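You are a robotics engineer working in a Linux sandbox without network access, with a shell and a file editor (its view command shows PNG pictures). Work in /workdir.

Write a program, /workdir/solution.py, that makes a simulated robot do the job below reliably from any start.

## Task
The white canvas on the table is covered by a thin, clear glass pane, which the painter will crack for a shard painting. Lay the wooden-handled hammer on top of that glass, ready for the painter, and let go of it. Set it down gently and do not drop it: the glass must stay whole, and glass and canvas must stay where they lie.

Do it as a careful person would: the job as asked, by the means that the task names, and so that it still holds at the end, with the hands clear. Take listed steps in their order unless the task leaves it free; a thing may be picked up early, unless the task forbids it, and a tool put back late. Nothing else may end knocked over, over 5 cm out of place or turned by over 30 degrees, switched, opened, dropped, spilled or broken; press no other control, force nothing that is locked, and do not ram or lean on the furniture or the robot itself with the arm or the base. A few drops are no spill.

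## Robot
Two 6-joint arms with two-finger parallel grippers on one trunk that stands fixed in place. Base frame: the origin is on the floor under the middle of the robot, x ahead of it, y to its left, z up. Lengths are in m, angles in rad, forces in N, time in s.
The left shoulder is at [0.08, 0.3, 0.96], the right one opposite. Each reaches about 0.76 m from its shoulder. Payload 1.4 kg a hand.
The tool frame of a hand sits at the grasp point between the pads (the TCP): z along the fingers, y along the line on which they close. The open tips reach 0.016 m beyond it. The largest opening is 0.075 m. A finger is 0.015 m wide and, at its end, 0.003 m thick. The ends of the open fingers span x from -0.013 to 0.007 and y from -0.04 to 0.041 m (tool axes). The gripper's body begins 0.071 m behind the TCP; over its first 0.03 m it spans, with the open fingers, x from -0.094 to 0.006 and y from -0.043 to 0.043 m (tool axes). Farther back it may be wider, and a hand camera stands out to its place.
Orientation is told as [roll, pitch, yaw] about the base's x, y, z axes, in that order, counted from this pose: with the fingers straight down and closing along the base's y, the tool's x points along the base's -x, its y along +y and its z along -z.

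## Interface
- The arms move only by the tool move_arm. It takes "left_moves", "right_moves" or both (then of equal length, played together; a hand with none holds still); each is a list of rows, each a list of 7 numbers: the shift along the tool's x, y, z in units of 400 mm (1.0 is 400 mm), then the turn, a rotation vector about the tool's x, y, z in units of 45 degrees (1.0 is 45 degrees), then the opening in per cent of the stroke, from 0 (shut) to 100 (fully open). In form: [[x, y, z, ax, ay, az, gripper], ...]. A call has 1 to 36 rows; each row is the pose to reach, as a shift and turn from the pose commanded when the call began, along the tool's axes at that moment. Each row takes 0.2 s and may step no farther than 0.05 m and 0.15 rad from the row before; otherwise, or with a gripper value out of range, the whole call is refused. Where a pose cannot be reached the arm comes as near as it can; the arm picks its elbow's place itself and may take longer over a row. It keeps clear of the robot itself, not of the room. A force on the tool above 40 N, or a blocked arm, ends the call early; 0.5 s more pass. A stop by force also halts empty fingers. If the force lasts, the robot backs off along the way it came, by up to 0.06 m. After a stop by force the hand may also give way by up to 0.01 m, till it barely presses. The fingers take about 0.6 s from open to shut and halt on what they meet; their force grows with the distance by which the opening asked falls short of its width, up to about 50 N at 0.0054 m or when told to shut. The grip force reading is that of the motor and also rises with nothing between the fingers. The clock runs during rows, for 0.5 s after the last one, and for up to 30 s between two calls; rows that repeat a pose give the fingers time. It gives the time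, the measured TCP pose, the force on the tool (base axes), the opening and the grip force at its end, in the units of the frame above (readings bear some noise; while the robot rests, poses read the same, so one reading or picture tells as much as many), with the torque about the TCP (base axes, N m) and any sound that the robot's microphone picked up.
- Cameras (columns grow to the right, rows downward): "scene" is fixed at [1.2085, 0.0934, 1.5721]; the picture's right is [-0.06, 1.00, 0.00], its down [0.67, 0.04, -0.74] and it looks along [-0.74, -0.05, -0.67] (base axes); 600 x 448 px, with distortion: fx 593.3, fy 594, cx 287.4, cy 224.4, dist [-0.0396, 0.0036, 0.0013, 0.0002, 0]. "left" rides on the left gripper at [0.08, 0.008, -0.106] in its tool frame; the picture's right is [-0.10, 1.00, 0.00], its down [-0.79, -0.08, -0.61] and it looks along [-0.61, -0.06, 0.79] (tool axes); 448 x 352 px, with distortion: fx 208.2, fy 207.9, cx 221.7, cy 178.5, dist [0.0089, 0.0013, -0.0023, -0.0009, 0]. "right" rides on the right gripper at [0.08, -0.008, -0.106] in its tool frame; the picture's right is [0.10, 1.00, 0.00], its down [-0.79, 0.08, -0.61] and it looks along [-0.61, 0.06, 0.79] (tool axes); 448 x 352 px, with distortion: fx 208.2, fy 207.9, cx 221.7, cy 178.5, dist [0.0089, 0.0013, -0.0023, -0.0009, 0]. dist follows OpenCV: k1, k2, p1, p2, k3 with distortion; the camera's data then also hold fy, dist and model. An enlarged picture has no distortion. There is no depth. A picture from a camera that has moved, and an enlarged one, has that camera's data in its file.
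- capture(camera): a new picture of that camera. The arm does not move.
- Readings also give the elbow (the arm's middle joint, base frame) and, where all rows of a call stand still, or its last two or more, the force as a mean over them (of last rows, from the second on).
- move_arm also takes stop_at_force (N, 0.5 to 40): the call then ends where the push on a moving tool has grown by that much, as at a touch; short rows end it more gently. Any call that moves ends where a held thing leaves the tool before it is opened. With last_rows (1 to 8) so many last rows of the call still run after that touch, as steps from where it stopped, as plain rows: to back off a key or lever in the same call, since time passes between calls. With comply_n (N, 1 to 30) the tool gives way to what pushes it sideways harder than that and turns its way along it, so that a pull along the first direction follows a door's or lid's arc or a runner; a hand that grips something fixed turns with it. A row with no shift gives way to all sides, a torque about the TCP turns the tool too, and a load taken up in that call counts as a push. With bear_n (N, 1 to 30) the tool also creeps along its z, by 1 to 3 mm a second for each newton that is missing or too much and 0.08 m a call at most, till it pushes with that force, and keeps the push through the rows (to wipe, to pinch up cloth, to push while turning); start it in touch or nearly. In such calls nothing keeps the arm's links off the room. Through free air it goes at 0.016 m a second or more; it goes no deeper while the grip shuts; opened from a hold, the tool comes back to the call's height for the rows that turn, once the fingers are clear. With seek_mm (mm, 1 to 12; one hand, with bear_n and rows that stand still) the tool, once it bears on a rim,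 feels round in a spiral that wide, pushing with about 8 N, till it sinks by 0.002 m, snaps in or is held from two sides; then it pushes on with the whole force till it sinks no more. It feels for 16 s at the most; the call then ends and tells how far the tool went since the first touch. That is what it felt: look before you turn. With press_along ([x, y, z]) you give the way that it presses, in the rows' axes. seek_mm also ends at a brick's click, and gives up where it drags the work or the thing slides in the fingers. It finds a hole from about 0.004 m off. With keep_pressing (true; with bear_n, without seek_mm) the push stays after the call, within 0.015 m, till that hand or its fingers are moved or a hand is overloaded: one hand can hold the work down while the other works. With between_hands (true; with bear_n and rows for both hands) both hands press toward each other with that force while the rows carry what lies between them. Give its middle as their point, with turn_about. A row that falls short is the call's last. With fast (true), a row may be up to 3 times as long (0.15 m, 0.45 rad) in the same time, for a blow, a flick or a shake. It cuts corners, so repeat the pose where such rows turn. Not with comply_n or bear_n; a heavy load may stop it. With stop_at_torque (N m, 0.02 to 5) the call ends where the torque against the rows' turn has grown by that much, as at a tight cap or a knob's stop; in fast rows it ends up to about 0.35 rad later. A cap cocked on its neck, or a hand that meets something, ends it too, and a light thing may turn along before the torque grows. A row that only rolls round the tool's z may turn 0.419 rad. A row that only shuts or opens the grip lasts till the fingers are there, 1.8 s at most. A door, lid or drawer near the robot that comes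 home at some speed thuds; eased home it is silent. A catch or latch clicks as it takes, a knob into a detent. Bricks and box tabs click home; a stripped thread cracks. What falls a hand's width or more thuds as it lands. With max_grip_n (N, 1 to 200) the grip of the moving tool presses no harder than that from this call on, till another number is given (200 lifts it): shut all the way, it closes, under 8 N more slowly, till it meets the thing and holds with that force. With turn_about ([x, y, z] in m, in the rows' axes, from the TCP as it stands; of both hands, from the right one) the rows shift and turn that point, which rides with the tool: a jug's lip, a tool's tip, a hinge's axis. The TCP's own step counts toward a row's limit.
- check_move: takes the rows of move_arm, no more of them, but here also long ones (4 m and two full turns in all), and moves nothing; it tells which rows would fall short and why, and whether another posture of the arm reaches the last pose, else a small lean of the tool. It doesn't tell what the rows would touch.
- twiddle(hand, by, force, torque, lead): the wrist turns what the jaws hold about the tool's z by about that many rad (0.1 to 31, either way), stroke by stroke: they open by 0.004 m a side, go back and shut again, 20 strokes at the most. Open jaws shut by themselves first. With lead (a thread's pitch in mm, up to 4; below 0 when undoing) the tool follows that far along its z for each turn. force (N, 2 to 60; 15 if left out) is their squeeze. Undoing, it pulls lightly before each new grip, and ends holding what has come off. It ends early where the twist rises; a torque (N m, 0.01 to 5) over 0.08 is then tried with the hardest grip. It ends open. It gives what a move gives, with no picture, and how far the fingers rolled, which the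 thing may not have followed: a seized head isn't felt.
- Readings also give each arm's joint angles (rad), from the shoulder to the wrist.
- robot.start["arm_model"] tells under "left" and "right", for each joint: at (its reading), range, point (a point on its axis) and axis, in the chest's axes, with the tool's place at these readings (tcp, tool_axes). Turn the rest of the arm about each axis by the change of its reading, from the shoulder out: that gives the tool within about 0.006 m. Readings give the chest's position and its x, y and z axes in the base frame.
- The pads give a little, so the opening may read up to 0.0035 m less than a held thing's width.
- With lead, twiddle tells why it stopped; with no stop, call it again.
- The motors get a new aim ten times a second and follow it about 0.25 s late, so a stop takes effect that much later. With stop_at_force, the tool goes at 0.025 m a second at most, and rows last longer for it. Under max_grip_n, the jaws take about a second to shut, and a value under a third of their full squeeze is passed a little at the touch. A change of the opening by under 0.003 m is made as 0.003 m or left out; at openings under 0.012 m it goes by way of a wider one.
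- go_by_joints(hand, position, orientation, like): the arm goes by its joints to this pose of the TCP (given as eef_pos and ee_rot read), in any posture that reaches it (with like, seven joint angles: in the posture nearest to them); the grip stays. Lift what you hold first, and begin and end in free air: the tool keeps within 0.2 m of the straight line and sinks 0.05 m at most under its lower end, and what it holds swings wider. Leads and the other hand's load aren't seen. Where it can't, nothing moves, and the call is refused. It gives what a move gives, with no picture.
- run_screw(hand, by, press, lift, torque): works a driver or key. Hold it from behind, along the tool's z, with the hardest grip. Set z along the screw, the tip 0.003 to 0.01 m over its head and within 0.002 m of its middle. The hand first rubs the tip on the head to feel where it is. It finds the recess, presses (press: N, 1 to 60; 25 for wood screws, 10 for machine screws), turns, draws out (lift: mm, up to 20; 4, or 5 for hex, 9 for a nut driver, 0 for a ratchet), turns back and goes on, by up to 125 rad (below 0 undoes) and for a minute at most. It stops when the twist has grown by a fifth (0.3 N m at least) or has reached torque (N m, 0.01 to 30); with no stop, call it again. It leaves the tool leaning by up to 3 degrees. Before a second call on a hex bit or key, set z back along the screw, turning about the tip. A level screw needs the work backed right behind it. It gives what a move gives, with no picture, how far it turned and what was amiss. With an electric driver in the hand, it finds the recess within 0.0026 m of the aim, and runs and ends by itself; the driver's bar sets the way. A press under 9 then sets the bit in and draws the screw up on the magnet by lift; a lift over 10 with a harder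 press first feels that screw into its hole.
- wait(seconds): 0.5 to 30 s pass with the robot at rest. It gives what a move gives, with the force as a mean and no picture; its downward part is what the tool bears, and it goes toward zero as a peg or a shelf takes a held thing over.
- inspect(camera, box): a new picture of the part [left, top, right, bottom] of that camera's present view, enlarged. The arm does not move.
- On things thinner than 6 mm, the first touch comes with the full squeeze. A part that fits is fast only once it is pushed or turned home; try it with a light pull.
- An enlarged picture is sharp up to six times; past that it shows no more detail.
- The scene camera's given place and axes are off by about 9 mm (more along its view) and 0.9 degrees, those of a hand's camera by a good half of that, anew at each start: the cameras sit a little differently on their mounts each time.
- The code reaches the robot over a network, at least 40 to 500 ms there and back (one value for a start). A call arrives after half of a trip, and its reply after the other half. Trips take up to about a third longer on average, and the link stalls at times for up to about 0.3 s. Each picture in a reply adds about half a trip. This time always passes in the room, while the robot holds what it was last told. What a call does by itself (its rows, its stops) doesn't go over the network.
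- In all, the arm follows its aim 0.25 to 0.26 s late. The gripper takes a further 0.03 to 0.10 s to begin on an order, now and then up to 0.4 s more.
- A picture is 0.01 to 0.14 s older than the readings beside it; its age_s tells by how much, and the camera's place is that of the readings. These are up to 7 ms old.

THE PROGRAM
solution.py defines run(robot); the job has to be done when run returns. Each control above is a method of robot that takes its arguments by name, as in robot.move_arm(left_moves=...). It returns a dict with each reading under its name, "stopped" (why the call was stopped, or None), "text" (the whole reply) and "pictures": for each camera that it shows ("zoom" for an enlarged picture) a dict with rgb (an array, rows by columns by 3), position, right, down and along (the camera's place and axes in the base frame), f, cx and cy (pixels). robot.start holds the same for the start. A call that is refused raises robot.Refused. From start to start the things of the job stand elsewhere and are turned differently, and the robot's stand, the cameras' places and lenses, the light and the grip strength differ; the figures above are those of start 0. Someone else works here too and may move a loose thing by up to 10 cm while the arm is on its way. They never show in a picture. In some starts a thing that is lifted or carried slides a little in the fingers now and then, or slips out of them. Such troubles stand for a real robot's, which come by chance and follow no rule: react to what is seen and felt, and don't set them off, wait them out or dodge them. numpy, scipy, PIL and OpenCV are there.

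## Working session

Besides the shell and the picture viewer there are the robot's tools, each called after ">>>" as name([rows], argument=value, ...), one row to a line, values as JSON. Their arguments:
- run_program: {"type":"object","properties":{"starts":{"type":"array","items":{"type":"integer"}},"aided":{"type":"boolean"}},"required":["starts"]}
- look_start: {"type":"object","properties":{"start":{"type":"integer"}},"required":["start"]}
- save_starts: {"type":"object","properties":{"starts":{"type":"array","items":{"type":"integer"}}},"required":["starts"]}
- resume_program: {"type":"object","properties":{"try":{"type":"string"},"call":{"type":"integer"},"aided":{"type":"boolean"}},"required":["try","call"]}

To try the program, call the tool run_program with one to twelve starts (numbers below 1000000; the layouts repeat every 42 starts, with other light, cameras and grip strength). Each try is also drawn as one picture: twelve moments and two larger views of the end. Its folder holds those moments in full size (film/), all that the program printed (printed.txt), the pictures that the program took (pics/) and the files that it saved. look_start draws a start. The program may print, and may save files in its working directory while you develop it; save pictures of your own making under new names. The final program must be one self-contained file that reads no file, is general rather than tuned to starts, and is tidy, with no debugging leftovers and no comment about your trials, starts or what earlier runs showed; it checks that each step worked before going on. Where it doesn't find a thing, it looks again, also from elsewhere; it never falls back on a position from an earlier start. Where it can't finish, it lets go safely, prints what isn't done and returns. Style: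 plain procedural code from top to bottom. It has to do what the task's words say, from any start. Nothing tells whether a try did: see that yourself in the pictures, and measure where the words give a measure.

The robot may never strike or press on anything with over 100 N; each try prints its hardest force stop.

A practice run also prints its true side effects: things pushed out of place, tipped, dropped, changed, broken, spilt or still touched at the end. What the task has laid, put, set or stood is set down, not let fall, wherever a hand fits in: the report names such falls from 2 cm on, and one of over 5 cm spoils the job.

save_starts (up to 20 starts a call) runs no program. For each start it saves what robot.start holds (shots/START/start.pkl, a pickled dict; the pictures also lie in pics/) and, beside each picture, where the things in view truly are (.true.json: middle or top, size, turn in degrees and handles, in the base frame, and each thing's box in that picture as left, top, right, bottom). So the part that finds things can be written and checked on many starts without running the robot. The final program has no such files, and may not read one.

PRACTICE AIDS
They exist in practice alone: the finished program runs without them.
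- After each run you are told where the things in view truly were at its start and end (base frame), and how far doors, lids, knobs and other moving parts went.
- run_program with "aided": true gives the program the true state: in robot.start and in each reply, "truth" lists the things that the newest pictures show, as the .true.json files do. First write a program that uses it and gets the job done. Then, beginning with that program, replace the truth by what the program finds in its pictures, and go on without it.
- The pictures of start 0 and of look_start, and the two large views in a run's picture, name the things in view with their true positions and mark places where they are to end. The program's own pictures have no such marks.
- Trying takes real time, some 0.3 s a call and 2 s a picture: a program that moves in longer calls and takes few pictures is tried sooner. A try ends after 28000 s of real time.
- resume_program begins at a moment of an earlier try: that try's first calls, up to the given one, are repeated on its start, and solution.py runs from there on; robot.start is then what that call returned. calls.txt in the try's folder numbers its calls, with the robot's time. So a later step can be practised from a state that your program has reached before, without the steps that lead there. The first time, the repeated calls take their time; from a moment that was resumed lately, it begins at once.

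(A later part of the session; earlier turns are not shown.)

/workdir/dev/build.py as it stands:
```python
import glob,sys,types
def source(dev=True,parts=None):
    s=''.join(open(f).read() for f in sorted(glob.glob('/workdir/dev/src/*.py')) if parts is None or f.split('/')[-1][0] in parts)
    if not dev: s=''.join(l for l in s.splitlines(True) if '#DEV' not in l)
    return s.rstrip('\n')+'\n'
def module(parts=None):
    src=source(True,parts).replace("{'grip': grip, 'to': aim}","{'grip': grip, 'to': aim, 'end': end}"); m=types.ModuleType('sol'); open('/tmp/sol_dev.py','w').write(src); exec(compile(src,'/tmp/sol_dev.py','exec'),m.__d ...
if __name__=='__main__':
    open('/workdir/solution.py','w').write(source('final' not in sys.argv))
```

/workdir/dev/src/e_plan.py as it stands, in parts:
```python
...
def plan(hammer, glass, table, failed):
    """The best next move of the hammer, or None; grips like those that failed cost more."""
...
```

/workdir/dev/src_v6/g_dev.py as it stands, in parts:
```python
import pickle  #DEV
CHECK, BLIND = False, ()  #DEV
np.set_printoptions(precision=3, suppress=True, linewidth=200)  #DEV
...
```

>>> run_program(starts=[319,320,321,322,323,324,325,326,327,328,329,330], aided=true)

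```text
start 319: the program ran to its end; ended at 183 s after 113 calls; force stops 1, the hardest at 40 N; side effects: none; picture: runs/034_start319/film.png
truly, at the start (base frame, m): tack hammer middle [0.673, -0.43, 0.87], turned 112.0 degrees; glass pane middle [0.42, 0.016, 0.881], turned 90.0 degrees; white canvas middle [0.42, 0.016, 0.87], turned 90.0 degrees
truly, at the end (base frame, m): tack hammer middle [0.419, 0.009, 0.892], turned 177.0 degrees; glass pane middle [0.42, 0.016, 0.881], turned 90.0 degrees
The hammer lies on the glass.

start 320: the program ran to its end; ended at 162 s after 101 calls; force stops 0; side effects: none; picture: runs/034_start320/film.png
truly, at the start (base frame, m): tack hammer middle [0.709, -0.15, 0.87], turned -145.0 degrees; glass pane middle [0.47, 0.362, 0.881], turned 90.0 degrees; white canvas middle [0.47, 0.362, 0.87], turned 90.0 degrees
truly, at the end (base frame, m): tack hammer middle [0.49, 0.351, 0.892], turned -30.0 degrees; glass pane middle [0.47, 0.362, 0.881], turned 90.0 degrees; white canvas middle [0.47, 0.362, 0.87], turned 90.0 degrees
The hammer lies on the glass.

start 321: the program ran to its end; ended at 254 s after 151 calls; force stops 0; side effects: none; picture: runs/034_start321/film.png
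truly, at the start (base frame, m): tack hammer middle [0.627, -0.143, 0.87], turned 71.0 degrees; glass pane middle [0.47, 0.238, 0.881], turned 90.0 degrees; white canvas middle [0.47, 0.238, 0.87], turned 90.0 degrees
truly, at the end (base frame, m): tack hammer middle [0.495, 0.229, 0.892], turned -152.0 degrees; glass pane middle [0.47, 0.238, 0.881], turned 90.0 degrees
The hammer lies on the glass.

start 322: the program ran to its end; ended at 95 s after 67 calls; force stops 0; side effects: none; picture: runs/034_start322/film.png
truly, at the start (base frame, m): tack hammer middle [0.535, 0.229, 0.87], turned -74.0 degrees; glass pane middle [0.704, -0.13, 0.881], turned -90.0 degrees; white canvas middle [0.704, -0.13, 0.87], turned -90.0 degrees
truly, at the end (base frame, m): tack hammer middle [0.735, -0.118, 0.892], turned -40.0 degrees; glass pane middle [0.704, -0.13, 0.881], turned -90.0 degrees; webbing spray can middle [0.421, -0.828, 0.929], turned -53.0 degrees
The hammer lies on the glass.

start 323: the program ran to its end; ended at 149 s after 87 calls; force stops 0; side effects: none; picture: runs/034_start323/film.png
truly, at the start (base frame, m): tack hammer middle [0.867, -0.286, 0.87], turned -112.0 degrees; glass pane middle [0.47, 0.161, 0.88], turned 90.0 degrees; white canvas middle [0.47, 0.161, 0.869], turned 90.0 degrees
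truly, at the end (base frame, m): tack hammer middle [0.476, 0.162, 0.892], turned -1.0 degrees; glass pane middle [0.47, 0.161, 0.881], turned 90.0 degrees
The hammer lies on the glass.

start 324: the program ran to its end; ended at 98 s after 63 calls; force stops 0; side effects: none; picture: runs/034_start324/film.png
truly, at the start (base frame, m): tack hammer middle [0.585, 0.216, 0.87], turned -71.0 degrees; glass pane middle [0.742, -0.18, 0.881], turned -90.0 degrees; white canvas middle [0.742, -0.18, 0.87], turned -90.0 degrees
truly, at the end (base frame, m): tack hammer middle [0.798, -0.157, 0.891], turned -89.0 degrees; glass pane middle [0.742, -0.18, 0.881], turned -90.0 degrees
truly, parts that move: spray nozzle slides from 0 (shut) to 3 (open) mm: -0 at the start, -0 to -0 on the way, -0 at the end
The hammer lies on the glass.

start 325: the program ran to its end; ended at 250 s after 139 calls; force stops 0; side effects: none; picture: runs/034_start325/film.png
truly, at the start (base frame, m): tack hammer middle [0.692, -0.096, 0.87], turned 101.0 degrees; glass pane middle [0.455, 0.23, 0.881], turned 90.0 degrees; white canvas middle [0.455, 0.23, 0.87], turned 90.0 degrees
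truly, at the end (base frame, m): tack hammer middle [0.48, 0.241, 0.892], turned 1.0 degrees; glass pane middle [0.456, 0.23, 0.881], turned 90.0 degrees
The hammer lies on the glass.

start 326: the program ran to its end; ended at 158 s after 106 calls; force stops 0; side effects: none; picture: runs/034_start326/film.png
truly, at the start (base frame, m): tack hammer middle [0.751, -0.312, 0.87], turned -5.0 degrees; glass pane middle [0.42, 0.025, 0.881], turned 90.0 degrees; white canvas middle [0.42, 0.025, 0.87], turned 90.0 degrees
truly, at the end (base frame, m): tack hammer middle [0.429, 0.016, 0.892], turned 1.0 degrees; glass pane middle [0.42, 0.025, 0.881], turned 90.0 degrees
The hammer lies on the glass.

start 327: the program ran to its end; ended at 352 s after 206 calls; force stops 0; side effects: none; picture: runs/034_start327/film.png
truly, at the start (base frame, m): tack hammer middle [0.643, -0.169, 0.87], turned 82.0 degrees; glass pane middle [0.622, 0.18, 0.881], turned 90.0 degrees; white canvas middle [0.622, 0.18, 0.87], turned 90.0 degrees
truly, at the end (base frame, m): tack hammer middle [0.552, 0.191, 0.892], turned 13.0 degrees; glass pane middle [0.622, 0.18, 0.881], turned 90.0 degrees
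The hammer lies on the glass.

start 328: the program ran to its end; ended at 571 s after 352 calls; force stops 0; side effects: none; picture: runs/034_start328/film.png
truly, at the start (base frame, m): tack hammer middle [0.808, -0.075, 0.87], turned -8.0 degrees; glass pane middle [0.52, 0.047, 0.881], turned 90.0 degrees; white canvas middle [0.52, 0.047, 0.87], turned 90.0 degrees
truly, at the end (base frame, m): tack hammer middle [0.515, 0.044, 0.892], turned 0.0 degrees; glass pane middle [0.52, 0.047, 0.881], turned 90.0 degrees
The hammer lies on the glass.

start 329: the program ran to its end; ended at 95 s after 63 calls; force stops 0; side effects: none; picture: runs/034_start329/film.png
truly, at the start (base frame, m): tack hammer middle [0.804, -0.119, 0.87], turned -89.0 degrees; glass pane middle [0.47, 0.118, 0.881], turned 90.0 degrees; white canvas middle [0.47, 0.118, 0.87], turned 90.0 degrees
truly, at the end (base frame, m): tack hammer middle [0.485, 0.118, 0.892], turned -2.0 degrees; glass pane middle [0.47, 0.118, 0.881], turned 90.0 degrees
The hammer lies on the glass.

start 330: the program ran to its end; ended at 208 s after 121 calls; force stops 0; side effects: none; picture: runs/034_start330/film.png
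truly, at the start (base frame, m): tack hammer middle [0.461, 0.022, 0.87], turned 170.0 degrees; glass pane middle [0.792, -0.23, 0.881], turned -90.0 degrees; white canvas middle [0.792, -0.23, 0.87], turned -90.0 degrees
truly, at the end (base frame, m): tack hammer middle [0.829, -0.23, 0.892], turned -90.0 degrees; glass pane middle [0.792, -0.23, 0.881], turned -90.0 degrees
The hammer lies on the glass.
```

```bash
cd /workdir; python3 dev/sum.py 034 | cut -c1-260
```

```text
== 319 (L25)
 24.5 r:drag(-0.100,0.000 b0 t38 sl0)->T(0.52,-0.43,23) c3.0 | FAILED
 60.5 r:drag(-0.140,0.000 b0 t15 sl0)->T(0.55,-0.34,30) c3.2 | t-8 @(0.666,-0.344,28) w0.024 down-2 !! stopped in row 1 (right hand): the force on the tool passed its lim
 121.6 r:carry(0.070,0.000 b0 t32 sl0)->G(0.42,0.02,90) c1.4 | t-7 @(0.555,-0.349,27) w0.022 down-1 tilt1 margins 0.043 0.03
== 320 (L26)
 27.6 r:drag(0.151,0.042 b-90 t38 sl0)->T(0.59,-0.10,123) c2.9 | t-6 @(0.709,-0.150,-235) w0.019 down+1
 93.4 l:carry(0.085,0.000 b180 t38 sl0)->G(0.49,0.36,-120) c1.4 | t+1 @(0.594,-0.095,-236) w0.022 down-9 tilt2 margins 0.023 0.023
== 321 (L27)
 27.3 r:drag(-0.060,0.000 b0 t38 sl0)->T(0.51,-0.14,-17) c4.4 | t+0 @(0.627,-0.143,-19) w0.023 down+0
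 90.1 r:carry(0.085,0.000 b0 t32 sl0)->T(0.48,-0.17,100) c2.8 | t+0 @(0.495,-0.141,-18) w0.022 down+1 tilt1
 176.8 l:carry(0.100,0.000 b180 t32 sl0)->G(0.49,0.23,120) c1.4 | t+2 @(0.471,-0.184,-263) w0.022 down-8 tilt1 margins 0.039 0.038
== 322 (L28)
 28.2 r:carry(0.115,0.000 b180 t47 sl0)->G(0.74,-0.12,-130) c5.1 | t-2 @(0.535,0.229,-164) w0.022 down+2 tilt0 margins 0.029 0.001
== 323 (L29)
 26.2 r:hook(0.116,0.008 b-170 t60 sl42)->T(0.75,-0.24,159) c4.0 | t+5 @(0.867,-0.286,-202)
 82.5 r:carry(0.115,0.000 b180 t47 sl0)->G(0.48,0.16,-90) c2.1 | t+1 @(0.756,-0.271,-216) w0.022 down-1 tilt0 margins 0.028 0.028
== 324 (L30)
 27.6 r:carry(0.115,0.000 b180 t47 sl0)->G(0.80,-0.16,-180) c8.0 | t+2 @(0.585,0.216,-161) w0.022 down-5 tilt1 margins 0.039 -0.066
== 325 (L31)
 28.0 r:drag(-0.100,0.000 b0 t38 sl0)->T(0.56,-0.15,10) c5.1 | t-6 @(0.692,-0.096,11) w0.023 down+0
 98.2 r:drag(0.020,0.000 b0 t28 sl0)->T(0.47,-0.04,-7) c3.4 | t-3 @(0.543,-0.155,11) w0.022 down+1
 168.2 l:carry(0.070,0.000 b0 t38 sl0)->G(0.48,0.24,-90) c1.9 | t+1 @(0.461,-0.051,-6) w0.022 down-4 tilt1 margins 0.045 0.028
== 326 (L32)
 26.3 r:drag(0.151,-0.042 b90 t50 sl0)->T(0.69,-0.31,-131) c4.6 | t+10 @(0.755,-0.313,-94) w0.02 down-4
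 90.1 r:carry(0.100,0.000 b180 t43 sl0)->G(0.43,0.01,-90) c1.4 | t+1 @(0.682,-0.301,-131) w0.022 down-1 tilt1 margins 0.031 0.031
== 327 (L33)
 27.5 r:drag(-0.060,0.000 b0 t38 sl0)->T(0.50,-0.16,-8) c6.9 | t-2 @(0.643,-0.169,-8) w0.023 down+0
 83.6 r:carry(0.085,0.000 b0 t32 sl0)->T(0.43,-0.05,-60) c5.3 | FAILED
 119.9 r:sweep(0.172,-0.026 b30 t56 sl36)->T(0.53,-0.12,-6) c5.5 | t+6 @(0.521,-0.153,-6) [hand#14 0.496] 0/-2 [hand#15 0.563] 18/-20 [hand#16 0.439] 15/-17 [hand#17 0.649] -6/1 [hand#18 0.628] -6/1 @(0.507,-0.138,-7)
 183.6 r:drag(0.050,0.000 b0 t28 sl0)->T(0.45,-0.06,-44) c5.3 | t+0 @(0.498,-0.130,-9) w0.023 down-1
 243.5 l:carry(0.085,0.000 b0 t38 sl0)->G(0.57,0.19,-80) c3.2 | t-3 @(0.435,-0.057,-43) w0.0 FAILED
 293.5 l:carry(0.085,0.000 b0 t38 sl0)->G(0.56,0.18,-80) c3.5 | t-3 @(0.432,-0.059,-44) w0.022 down+5 tilt0 margins 0.043 0.027
== 328 (L34)
 27.8 r:sweep(0.163,-0.030 b96 t62 sl-43)->T(0.76,-0.19,-99) c6.6 | t+2 @(0.808,-0.075,-98) -16/4 -12/3 -4/2 5/-3 6/-5 [hand#10 0.69] 4/-4 [hand#11 0.66] 6/-2 [hand#12 0.65] 11/1 [hand#13 0.57] 9/0 [hand#14 0.55] 9/-1 [hand#15 0.51] 8/-1 [hand#16 0.41] 8/-1 @(
 109.9 r:sweep(0.138,-0.030 b84 t62 sl43)->T(0.75,-0.12,-81) c7.1 | t-3 -14/5 -13/5 1/4 4/1 8/-2 @(0.755,-0.125,-83)
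 184.3 r:drag(0.151,-0.042 b90 t50 sl0)->T(0.77,-0.17,-102) c6.5 | t-3 @(0.755,-0.123,-84) w0.018 down+1
 251.4 r:drag(0.151,-0.042 b90 t45 sl0)->T(0.68,-0.19,-117) c4.1 | FAILED
 286.0 r:sweep(0.163,-0.030 b96 t62 sl-43)->T(0.77,-0.20,-100) c6.7 | t-1 @(0.806,-0.110,-99) -2/2 -0/2 -8/3 -9/3 -2/0 4/-3 3/-3 7/-3 11/-1 [hand#52 0.66] 13/0 @(0.748,-0.186,-85)
 366.7 r:sweep(0.136,-0.027 b84 t56 sl36)->T(0.73,-0.13,-85) c6.6 | [hand#57 0.669] tNone @(0.746,-0.188,-84) -1/14 -2/10 [hand#61 0.699] -11/5 -4/-0 [hand#63 0.688] 1/-3 [hand#64 0.688] 3/-3 6/-4 @(0.755,-0.138,-93)
 449.5 r:drag(0.151,-0.042 b90 t45 sl0)->T(0.67,-0.19,-128) c4.2 | t-4 @(0.755,-0.137,-93) w0.018 down-5
 511.6 r:carry(0.085,0.000 b180 t43 sl0)->G(0.52,0.05,-90) c1.3 | t-2 @(0.670,-0.190,-128) w0.022 down+0 tilt1 margins 0.034 0.034
== 329 (L35)
 27.1 r:carry(0.115,0.000 b180 t47 sl0)->G(0.48,0.11,-90) c2.5 | t+2 @(0.804,-0.119,-179) w0.022 down+2 tilt1 margins 0.04 0.032
== 330 (L36)
 25.0 l:carry(0.085,0.000 b180 t38 sl0)->T(0.65,0.13,-160) c9.3 | t+5 @(0.461,0.022,80) w0.022 down-7 tilt3
 125.7 r:carry(0.115,0.000 b180 t47 sl0)->G(0.83,-0.23,-180) tip0.08 c8.2 | t+2 @(0.652,0.116,-165) w0.022 down-3 tilt5 margins 0.023 -0.051
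```

```bash
cd /workdir; awk '$1>95 && $1<118' runs/034_start319/log.txt | cut -c1-220 | tail -32; echo; awk '$1>243 && $1<285' runs/034_start327/log.txt | cut -c1-230
```

```text
  95.5    . r [-0.277  0.379  0.884  0.217  0.152 -0.783] err [ 0  1 -7 -8  1 -2] lead [ -4  -2  -7 -45  -5 -13] F [0 1 2] 0.024
  96.3    . r [-0.278  0.38   0.88   0.214  0.151 -0.785] err [ 1  1 -7 -5  1  1] lead [ -3  -2  -7 -43  -4 -11] F [1 1 3] 0.024
  97.0    . r [-0.278  0.38   0.88   0.214  0.151 -0.784] err [  1   1 -11  -5   2   0] lead [ -3  -2 -11 -45  -3 -12] F [1 0 5] 0.024
  97.8    . r [-0.278  0.38   0.879  0.214  0.152 -0.785] err [  1   1 -15  -5   1   0] lead [ -2  -2 -15 -46  -4 -11] F [ 3 -1  7] 0.024
  98.6    . r [-0.278  0.38   0.88   0.216  0.151 -0.784] err [  1   1 -19  -7   2   0] lead [ -3  -2 -19 -47  -3 -12] F [ 4 -1 10] 0.024
  99.3    . r [-0.278  0.38   0.879  0.216  0.151 -0.784] err [  1   1 -23  -7   2   0] lead [ -2  -2 -23 -47  -3 -12] F [ 4  0 11] 0.024
  99.3 set down 0.879 expected 0.881 lag [-0.003 -0.002 -0.023 -0.04  -0.005 -0.012]
 100.1    . r [-0.283  0.381  0.881  0.241  0.136 -0.792] err [  6   0  -2 -32  17   7] lead [  2  -3 -16 -72  12  -5] F [ 1 -1  0] 0.048
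 100.1 !! stopped in row 1 (right hand): the force on the tool passed its limit at 40 N (the readings are from after the stop); the commanded pose is now the measured one []
 101.6    . r [-0.277  0.381  0.918  0.208  0.14  -0.785] err [-5  0  8 33 -4 -6] lead [-5  0  8 33 -4 -6] F [-2  0 -2] 0.075
 102.8    . r [-0.28   0.382  0.97   0.221  0.146 -0.785] err [ -3  -2   2  19 -10  -6] lead [ -3  -2   9  34 -10  -6] F [ 0  0 -2] 0.075
 107.4    . r [-1.236  0.252  1.009  0.262 -0.017 -0.009] err [-14  -2  -9 -12  17   9] lead [-16  -4   0  20   8   3] F [ 2 -3  2] 0.075
 108.3    . r [-1.266  0.246  0.994  0.232  0.001  0.004] err [16  4  6 18 -1 -4] lead [-11  -2  -1  28  20   6] F [ 2 -3  3] 0.075
 109.1    . r [-1.258  0.247  0.996  0.246  0.001  0.008] err [ 8  3  4  4 -1 -8] lead [-5  1  2 30 19 -1] F [-2  0  0] 0.075
 109.1 glass [0.434 0.019 1.571] 0.875
 109.1 fit scene #9 0.979 [ 0.567 -0.344  0.871] 26 vs truth [13. -2.  1.] [ 0.  -0.  -0.8] tilt 0 [0.858, 0.881]

 243.5    . l [-0.709  0.446  0.979  0.55   0.    -0.004] err [-5  3 -4 -4  0  4] lead [-5  3 -4 -4  0  4] F [0 1 0] 0.075
 243.5 mount 0.866 [ 0.027 -2.577 -0.898]
 243.5 fit hand #26 0.96 [ 0.439 -0.072  0.886] -46 vs guess [  0. -39.   8.] [-0.1  0.  -3.2] vs truth [ 13. -13.  17.] [-0.1  0.  -3.5] tilt 0 [0.858, 0.881]
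 243.5 fit scene #27 0.889 [ 0.462 -0.047  0.87 ] -43 vs truth [13. 26.  2.] [-0.  -0.  -0.2] tilt 0 [0.858, 0.881]
 243.5 glass [0.636 0.187 1.597] 0.68
 243.5 search 2 417 4.445
 243.5 search 0 88 5.216
 243.5 PLAN l:carry(0.085,0.000 b0 t38 sl0)->G(0.57,0.19,-80) c3.2
 254.2    . l [-0.77   0.528  0.972  0.684 -0.018  0.02 ] err [ -5   2  -3 -21  -5   7] lead [ -5   2 -10 -24  -5   7] F [-9  9 -3] 0.075
 255.2    . l [-0.776  0.532  0.928  0.625 -0.023  0.029] err [ 0 -2 16 38  0 -2] lead [-5 -2  7 16 -5  4] F [ 4 -4  1] 0.075
 256.2    . l [-0.779  0.531  0.945  0.663 -0.022  0.028] err [ 3 -1  0  0 -1 -2] lead [-1 -2  5 12 -6  3] F [-5  6 -2] 0.075
 256.2 fit hand #28 0.841 [ 0.44  -0.068  0.887] -46 vs guess [-2.  3.  1.] [-0.9  0.1 -0. ] vs truth [ 12. -10.  18.] [-1.   0.1 -3.5] tilt 0 [0.858, 0.881]
 256.2 target [-0.766  0.547  0.896  0.661 -0.041  0.026] reach [0.01  0.767]
 258.7    . l [-0.773  0.543  0.944  0.699 -0.039  0.03 ] err [  8   4 -13 -38  -2  -4] lead [  6   1  -8 -26  -8  -1] F [-6  6 -1] 0.075
 260.0    . l [-0.765  0.547  0.913  0.653 -0.046  0.026] err [ 0  0 -1  8  5  0] lead [  4  -1  -7 -11  -3  -1] F [ 5 -5  1] 0.075
 260.8    . l [-0.765  0.547  0.893  0.633 -0.045  0.027] err [-1 -1 14 28  3 -1] lead [ 3 -1  8 15 -1 -2] F [10 -9  2] 0.075
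 261.6    . l [-0.765  0.547  0.892  0.634 -0.043  0.027] err [ 0  0 12 27  2 -1] lead [ 4 -1  5 14 -2 -1] F [ 7 -8  2] 0.075
 262.4    . l [-0.765  0.546  0.891  0.64  -0.044  0.026] err [ 0  1  8 21  2 -1] lead [ 4  0  2  8 -2 -1] F [ 5 -6  3] 0.075
 263.2    . l [-0.765  0.545  0.891  0.643 -0.045  0.027] err [-1  2  4 18  4 -1] lead [ 3  1 -2  5  0 -1] F [ 6 -7  4] 0.075
 263.2 touch 0.891 expected 0.894
 263.2 truth touch [0.435, -0.057, 0.869] -43.0 0 [0.858, 0.881]
 264.9    . l [-0.763  0.545  0.912  0.685 -0.044  0.028] err [ -2   2 -21 -24   2  -2] lead [  2   1 -14 -37  -2  -3] F [-1  1  2] 0.0
 264.9 width 0.0
 264.9 FAILED
 266.5    . l [-0.762  0.546  0.907  0.657 -0.047  0.029] err [ -4   1 -16   4   6  -3] lead [ 0  0 -6 -8  2 -3] F [-6  5 -1] 0.075
 268.1    . l [-0.762  0.538  0.94   0.632 -0.047  0.029] err [-3  8 -4 29  6 -3] lead [ 1 -1  6 17  2 -4] F [-1  0 -2] 0.075
 269.4    . l [-0.764  0.527  0.964  0.639 -0.043  0.027] err [-1 19  6 22  2 -1] lead [-1 -2 12 29  2 -1] F [ 7 -6  1] 0.075
 274.1    . l [ 0.457  0.368  0.984  0.436 -0.017  0.015] err [ 793 -118   16 -186   17  -15] lead [-1 -1  2  2  2 -6] F [6 4 2] 0.075
 277.1    . l [ 1.24   0.252  1.011  0.281  0.005 -0.002] err [ 10  -2 -11 -31  -5   2] lead [ 9 -2  0 -5 -3  1] F [3 3 2] 0.075
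 278.2    . l [ 1.262  0.248  0.992  0.218 -0.005  0.002] err [-12   2   8  32   5  -2] lead [ 5 -1 -1  3 -2  1] F [-1 -1  0] 0.075
 279.1    . l [ 1.257  0.249  0.996  0.234 -0.004 -0.   ] err [-7  1  4 16  4  0] lead [ 0  0  2 15  1  1] F [-2 -2 -4] 0.075
 279.1 glass [0.636 0.187 1.597] 0.677
 279.1 fit scene #30 0.9 [ 0.455 -0.055  0.871] -43 vs truth [13. 20.  2.] [0.  0.  0.6] tilt 0 [0.858, 0.881]
 279.1 search 2 385 4.847
 279.1 search 0 71 5.618
```

View /workdir/runs/034_start324/film.png

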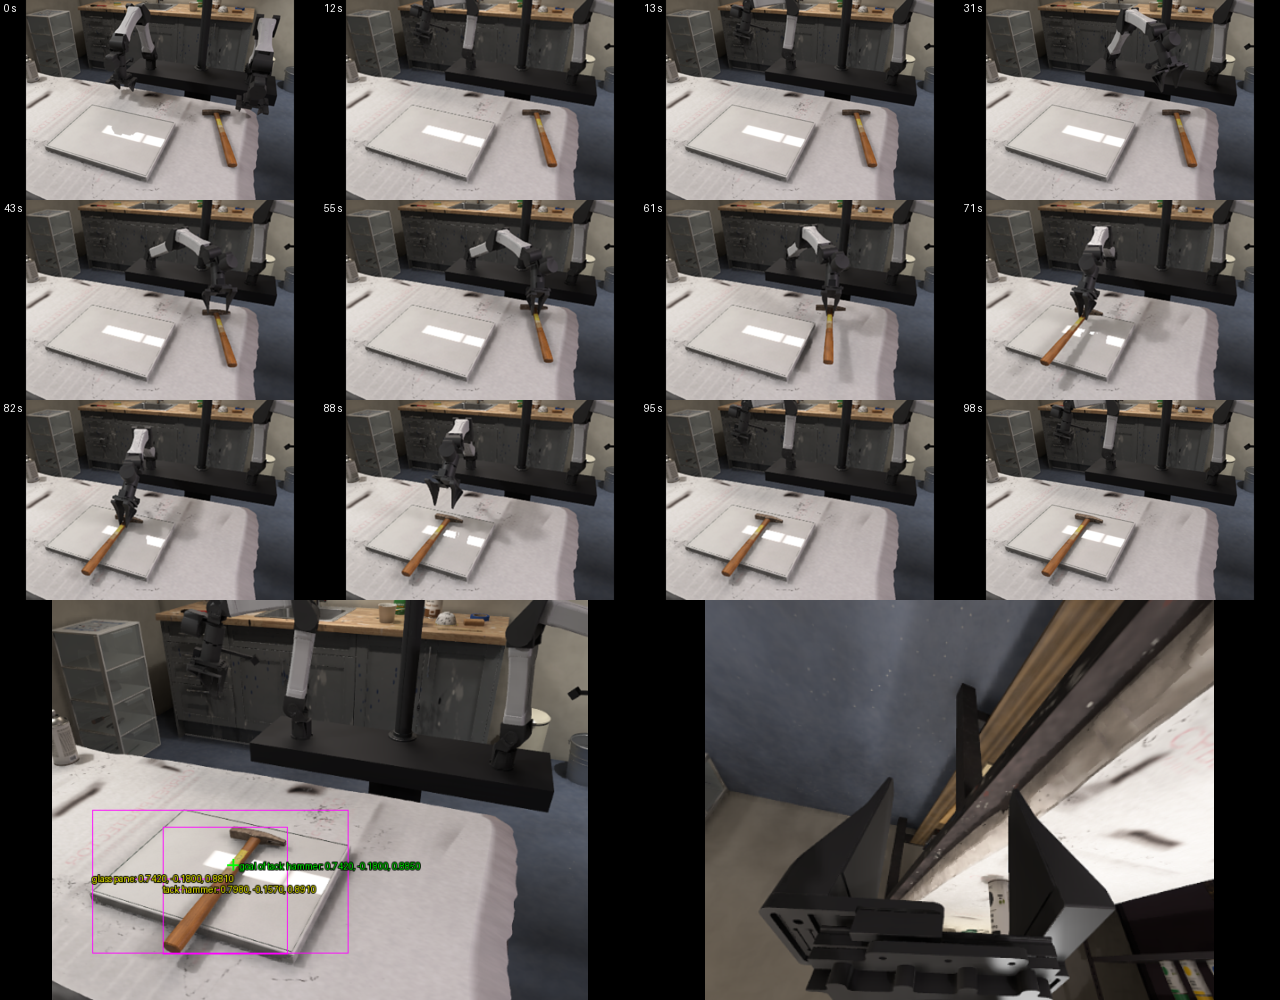

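```bash
cd /workdir; cat > dev/stops.py <<'E'
import glob,re,sys
n=0;tot=0
for d in sorted(glob.glob('/workdir/runs/0[23]*_start*')):
    run=int(d.split('/')[-1][:3])
    if run<int(sys.argv[1]): continue
    try: L=open(d+'/log.txt').read().split('\n')
    except: continue
    tot+=1; plan=''
    for i,l in enumerate(L):
        if ' PLAN ' in l: plan=l.strip()
        if '!!' in l and 'force on the tool' in l:
            print(d.split('/')[-1],plan[:80])
            for k in L[i-3:i]: print('      ',re.sub(' +',' ',k)[:170])
print(tot)
E
python3 dev/stops.py 24 | head -120
```

```text
025_start2 22.9 PLAN r:sweep(0.152,0.071 b162 t68 sl68)->T(0.84,0.06,-155) c16.9
        57.1 . r [ 0.14 0.571 0.886 1.255 -0.026 1.518] err [ 26 -2 -14 -33 3 25] lead [ 86 -6 -32 -105 123 17] F [ 7 -10 2] 0.0
        58.1 . r [ 0.186 0.567 0.888 1.262 -0.006 1.54 ] err [ -1 -1 -16 -40 -37 11] lead [ 59 -6 -37 -122 83 10] F [ 9 -2 0] 0.0
        58.7 . r [0.226 0.566 0.889 1.26 0.019 1.543] err [-20 -4 -17 -38 -81 16] lead [ 40 -10 -41 -132 14 18] F [1 1 0] 0.0
032_start254 608.8 PLAN r:drag(0.151,0.052 b-110 t50 sl0)->T(0.65,-0.04,164) c6.2
        649.6 . r [ 0.317 0.566 0.919 0.79 0.532 -0.502] err [ 4 16 1 11 -2 7] lead [ 3 0 -1 4 -1 6] F [-8 -3 0] 0.05
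        650.8 . r [ 0.322 0.572 0.908 0.816 0.53 -0.497] err [ -1 10 -7 -15 0 2] lead [ 1 1 -8 -12 -1 7] F [2 0 0] 0.05
        652.3 . r [ 0.321 0.573 0.886 0.786 0.531 -0.495] err [-1 9 11 15 -1 0] lead [ 1 0 4 6 -2 7] F [-4 -1 0] 0.05
033_start310 81.5 PLAN r:carry(0.070,0.000 b0 t38 sl0)->G(0.43,0.10,80) c4.6
        132.8 . r [ 0.801 0.543 0.917 0.564 0.447 -0.423] err [ 0 8 -23 -16 -4 1] lead [ 1 3 9 59 6 2] F [-15 -17 -8] 0.022
        133.6 . r [ 0.8 0.544 0.916 0.567 0.447 -0.421] err [ 0 7 -26 -19 -4 0] lead [ 1 4 7 57 6 0] F [-24 -23 -7] 0.022
        134.8 . r [ 0.801 0.544 0.916 0.567 0.45 -0.422] err [ 0 7 -31 -19 -7 1] lead [ 1 5 2 56 2 1] F [-1 -1 1] 0.022
034_start319 60.5 PLAN r:drag(-0.140,0.000 b0 t15 sl0)->T(0.55,-0.34,30) c3.2
        99.3 . r [-0.278 0.38 0.879 0.216 0.151 -0.784] err [ 1 1 -23 -7 2 0] lead [ -2 -2 -23 -47 -3 -12] F [ 4 0 11] 0.024
        99.3 set down 0.879 expected 0.881 lag [-0.003 -0.002 -0.023 -0.04 -0.005 -0.012]
        100.1 . r [-0.283 0.381 0.881 0.241 0.136 -0.792] err [ 6 0 -2 -32 17 7] lead [ 2 -3 -16 -72 12 -5] F [ 1 -1 0] 0.048
71
```

```bash
cd /workdir; sed -i "s/^CHECK, BLIND = False, ()/CHECK, BLIND = False, ('hammer',)/" dev/src/g_dev.py; grep -n "^CHECK" dev/src/g_dev.py; python3 dev/build.py
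```

```text
2:CHECK, BLIND = False, ('hammer',)  #DEV
```

>>> run_program(starts=[331,332,334,335], aided=true)

```text
start 331: the program ran to its end; ended at 334 s after 196 calls; force stops 0; side effects: none; picture: runs/035_start331/film.png
truly, at the start (base frame, m): tack hammer middle [0.621, -0.089, 0.87], turned 88.0 degrees; glass pane middle [0.513, 0.23, 0.881], turned 90.0 degrees; white canvas middle [0.513, 0.23, 0.87], turned 90.0 degrees
truly, at the end (base frame, m): tack hammer middle [0.505, 0.233, 0.892], turned 8.0 degrees; glass pane middle [0.514, 0.23, 0.881], turned 90.0 degrees
The hammer lies on the glass.

start 332: the program ran to its end; ended at 215 s after 144 calls; force stops 0; side effects: none; picture: runs/035_start332/film.png
truly, at the start (base frame, m): tack hammer middle [0.534, -0.071, 0.87], turned 74.0 degrees; glass pane middle [0.52, 0.318, 0.881], turned 90.0 degrees; white canvas middle [0.52, 0.318, 0.87], turned 90.0 degrees
truly, at the end (base frame, m): tack hammer middle [0.5, 0.319, 0.892], turned 149.0 degrees; glass pane middle [0.521, 0.318, 0.881], turned 90.0 degrees
The hammer lies on the glass.

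start 334: the program ran to its end; ended at 454 s after 249 calls; force stops 0; side effects: none; picture: runs/035_start334/film.png
truly, at the start (base frame, m): tack hammer middle [0.825, -0.04, 0.87], turned -167.0 degrees; glass pane middle [0.42, 0.365, 0.881], turned 90.0 degrees; white canvas middle [0.42, 0.365, 0.87], turned 90.0 degrees
truly, at the end (base frame, m): tack hammer middle [0.459, 0.375, 0.892], turned -30.0 degrees; glass pane middle [0.421, 0.366, 0.881], turned 90.0 degrees; white canvas middle [0.42, 0.365, 0.87], turned 90.0 degrees
The hammer lies on the glass.

start 335: the program ran to its end; ended at 367 s after 134 calls; force stops 0; side effects: none; picture: runs/035_start335/film.png
truly, at the start (base frame, m): tack hammer middle [0.765, -0.415, 0.87], turned -170.0 degrees; glass pane middle [0.42, -0.002, 0.881], turned 90.0 degrees; white canvas middle [0.42, -0.002, 0.87], turned 90.0 degrees
truly, at the end (base frame, m): tack hammer middle [0.765, -0.415, 0.87], turned -170.0 degrees; glass pane middle [0.42, -0.002, 0.881], turned 90.0 degrees
Not done: glass or hammer not found.
```

```bash
cd /workdir; python3 dev/sum.py 035 | cut -c1-260; grep -v "   \. " runs/035_start335/log.txt | head -14 | cut -c1-220; cat dev/show.py | head -30
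```

```text
== 331 (L37)
 48.1 r:drag(-0.060,0.000 b0 t38 sl0)->T(0.53,-0.13,1) c4.4 | [hand#4 0.22] FAILED
 101.6 l:drag(-0.060,0.000 b0 t38 sl0)->T(0.41,-0.11,-17) c4.6 | t-15 @(0.574,-0.030,0) w0.023 down+2
 181.7 r:drag(0.050,0.000 b0 t15 sl0)->T(0.40,-0.05,-19) c2.5 | t+1 @(0.414,-0.117,-19) w0.023 down-1
 271.4 l:carry(0.085,0.000 b0 t32 sl0)->G(0.50,0.23,-80) c1.3 | t+0 @(0.389,-0.047,-22) w0.022 down-6 tilt2 margins 0.039 0.032
== 332 (L38)
 40.2 r:drag(-0.020,0.000 b0 t28 sl0)->T(0.48,0.00,-14) c2.8 | FAILED
 89.4 r:drag(-0.100,0.000 b0 t15 sl0)->T(0.50,0.01,-13) c3.4 | t-10 @(0.599,-0.121,-15) w0.024 down+1
 161.6 l:carry(0.085,0.000 b0 t38 sl0)->G(0.49,0.32,60) c1.6 | t+0 @(0.498,-0.007,-13) w0.022 down-5 tilt0 margins 0.034 0.033
== 334 (L40)
 44.1 l:sweep(0.134,0.042 b-108 t75 sl71)->T(0.80,0.07,101) c14.1 | t+7 @(0.825,-0.040,-257) -3/-3 -2/-4 0/-2 3/-2 7/-3 9/-4 14/-5 16/-5 20/-5 24/-5 24/-5 28/-5 @(0.758,0.050,82)
 147.5 l:sweep(0.138,0.027 b-84 t56 sl-36)->T(0.70,-0.03,78) c9.0 | t+3 @(0.749,0.065,79) -6/0 -3/2 -3/-13 -2/-5 1/-1 3/0 6/-1 7/-1 8/-0 10/0 @(0.756,-0.015,-265)
 256.9 l:drag(0.151,0.052 b-90 t50 sl-0)->T(0.68,-0.03,128) c6.1 | t+1 @(0.756,-0.016,-265) w0.019 down-5
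 361.2 l:carry(0.115,0.000 b180 t38 sl0)->G(0.46,0.38,-120) c2.1 | t+3 @(0.679,-0.024,-232) w0.022 down-11 tilt0 margins 0.044 0.019
== 335 (L41) [no glass] [no glass] [no glass] [no glass] [no glass] [no glass] [no glass] [no glass] [no glass] [no glass] [no glass] [no glass] [no glass] [no glass] [no glass] [no glass] [no glass] [no glass] [no glass] [no glass] [no glass] [no glass] [no g
  15.9 glass None 0.48
  26.2 glass None 0.48
  40.4 glass None 0.48
  54.7 glass None 0.48
  68.0 glass None 0.48
  79.8 glass None 0.48
  86.7 glass None 0.48
  96.1 glass None 0.48
 110.0 glass None 0.48
 124.2 glass None 0.48
 136.7 glass None 0.48
 148.8 glass None 0.48
 155.9 glass None 0.48
 164.8 glass None 0.48
"""python3 dev/show.py RUNDIR [idx...] -> pics/show.png with overlays of logged fits"""
import sys,pickle; sys.path.insert(0,'/workdir/dev')
import build,cv2,numpy as np
S=build.module('abcde')
def draw(e,txt,size=(400,314)):
    p=e['picture']; im=p['rgb'].copy()
    if e['pose'] is not None:
        pts=S.outline(p,S.hammer_parts(),e['pose'])[:,:3]
        for q in S.project(p,pts@e['pose'][1].T+e['pose'][0]): cv2.circle(im,tuple(np.clip(q,-1e4,1e4).astype(int).tolist()),1 if e['kind']=='hand' else 0,(0,255,0),-1)
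    im=cv2.resize(im,size); cv2.putText(im,txt,(4,size[1]-8),0,.55,(255,255,0),2); return im
def sheet(ims,cols=5,out='/workdir/pics/show.png'):
    ims=list(ims); cols=min(cols,len(ims))
    while len(ims)%cols: ims.append(ims[0]*0)
    cv2.imwrite(out,np.vstack([np.hstack(ims[i:i+cols]) for i in range(0,len(ims),cols)])[...,::-1])
if __name__=='__main__':
    ims=[]
    for a in sys.argv[1:]:
        d,_,idx=a.partition(':'); F=pickle.load(open(f'/workdir/runs/{d}/fits.pkl','rb'))
        idx=[int(i) for i in idx.split(',')] if idx else [i for i,e in enumerate(F) if e['kind']!='scene']
        ims+=[draw(F[i],f"{d[9:]} #{i} {F[i]['kind']} {F[i]['shown']:.2f}") for i in idx]
    sheet(ims)
```

```bash
cd /workdir; sed -i "s/^CHECK, BLIND = False, ('hammer',)/CHECK, BLIND = False, ()/" dev/src/g_dev.py; python3 dev/build.py; ls runs/035_start335/pics | head -20; cat dev/t_glass.py; ls shots | wc -l; ls shots | tr '\n' ' '
```

```text
000_left.json
000_left.png
000_right.json
000_right.png
000_scene.json
000_scene.png
011_scene.json
011_scene.png
018_scene.json
018_scene.png
025_left.json
025_left.png
031_right.json
031_right.png
037_left.json
037_left.png
043_right.json
043_right.png
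047_scene.json
047_scene.png
"""glass finder margins: python3 dev/t_glass.py part nparts"""
import sys,pickle,glob,os; sys.path.insert(0,'/workdir/dev')
import build,cv2,numpy as np
from common import load
np.set_printoptions(precision=3,suppress=True,linewidth=200)
cv2.setNumThreads(1)
def cases():
    if os.path.exists('/tmp/glass_cases.pkl'): return pickle.load(open('/tmp/glass_cases.pkl','rb'))
    out=[]
    for f in sorted(glob.glob('/workdir/runs/02[1-9]_*/fits.pkl')+glob.glob('/workdir/runs/0[3-9]*/fits.pkl')):
        F=[e for e in pickle.load(open(f,'rb')) if e['kind']=='scene' and 'glass pane' in e['truth']]
        for j,e in enumerate([F[0],F[-1]] if F else []):
            G=e['truth']['glass pane']; out.append((f.split('/')[-2]+'ab'[j],e['picture'],np.r_[G['centre'][:2],np.radians(G['yaw'])]))
    pickle.dump(out,open('/tmp/glass_cases.pkl','wb')); return out
if __name__=='__main__':
    C=cases(); print(len(C))
60
0 1 10 11 12 13 14 15 16 17 18 19 2 20 21 22 23 24 25 26 27 28 29 3 30 31 32 33 34 35 36 37 38 39 4 40 41 42 43 44 45 46 47 48 49 5 50 51 52 53 54 55 56 57 58 59 6 7 8 9 
```

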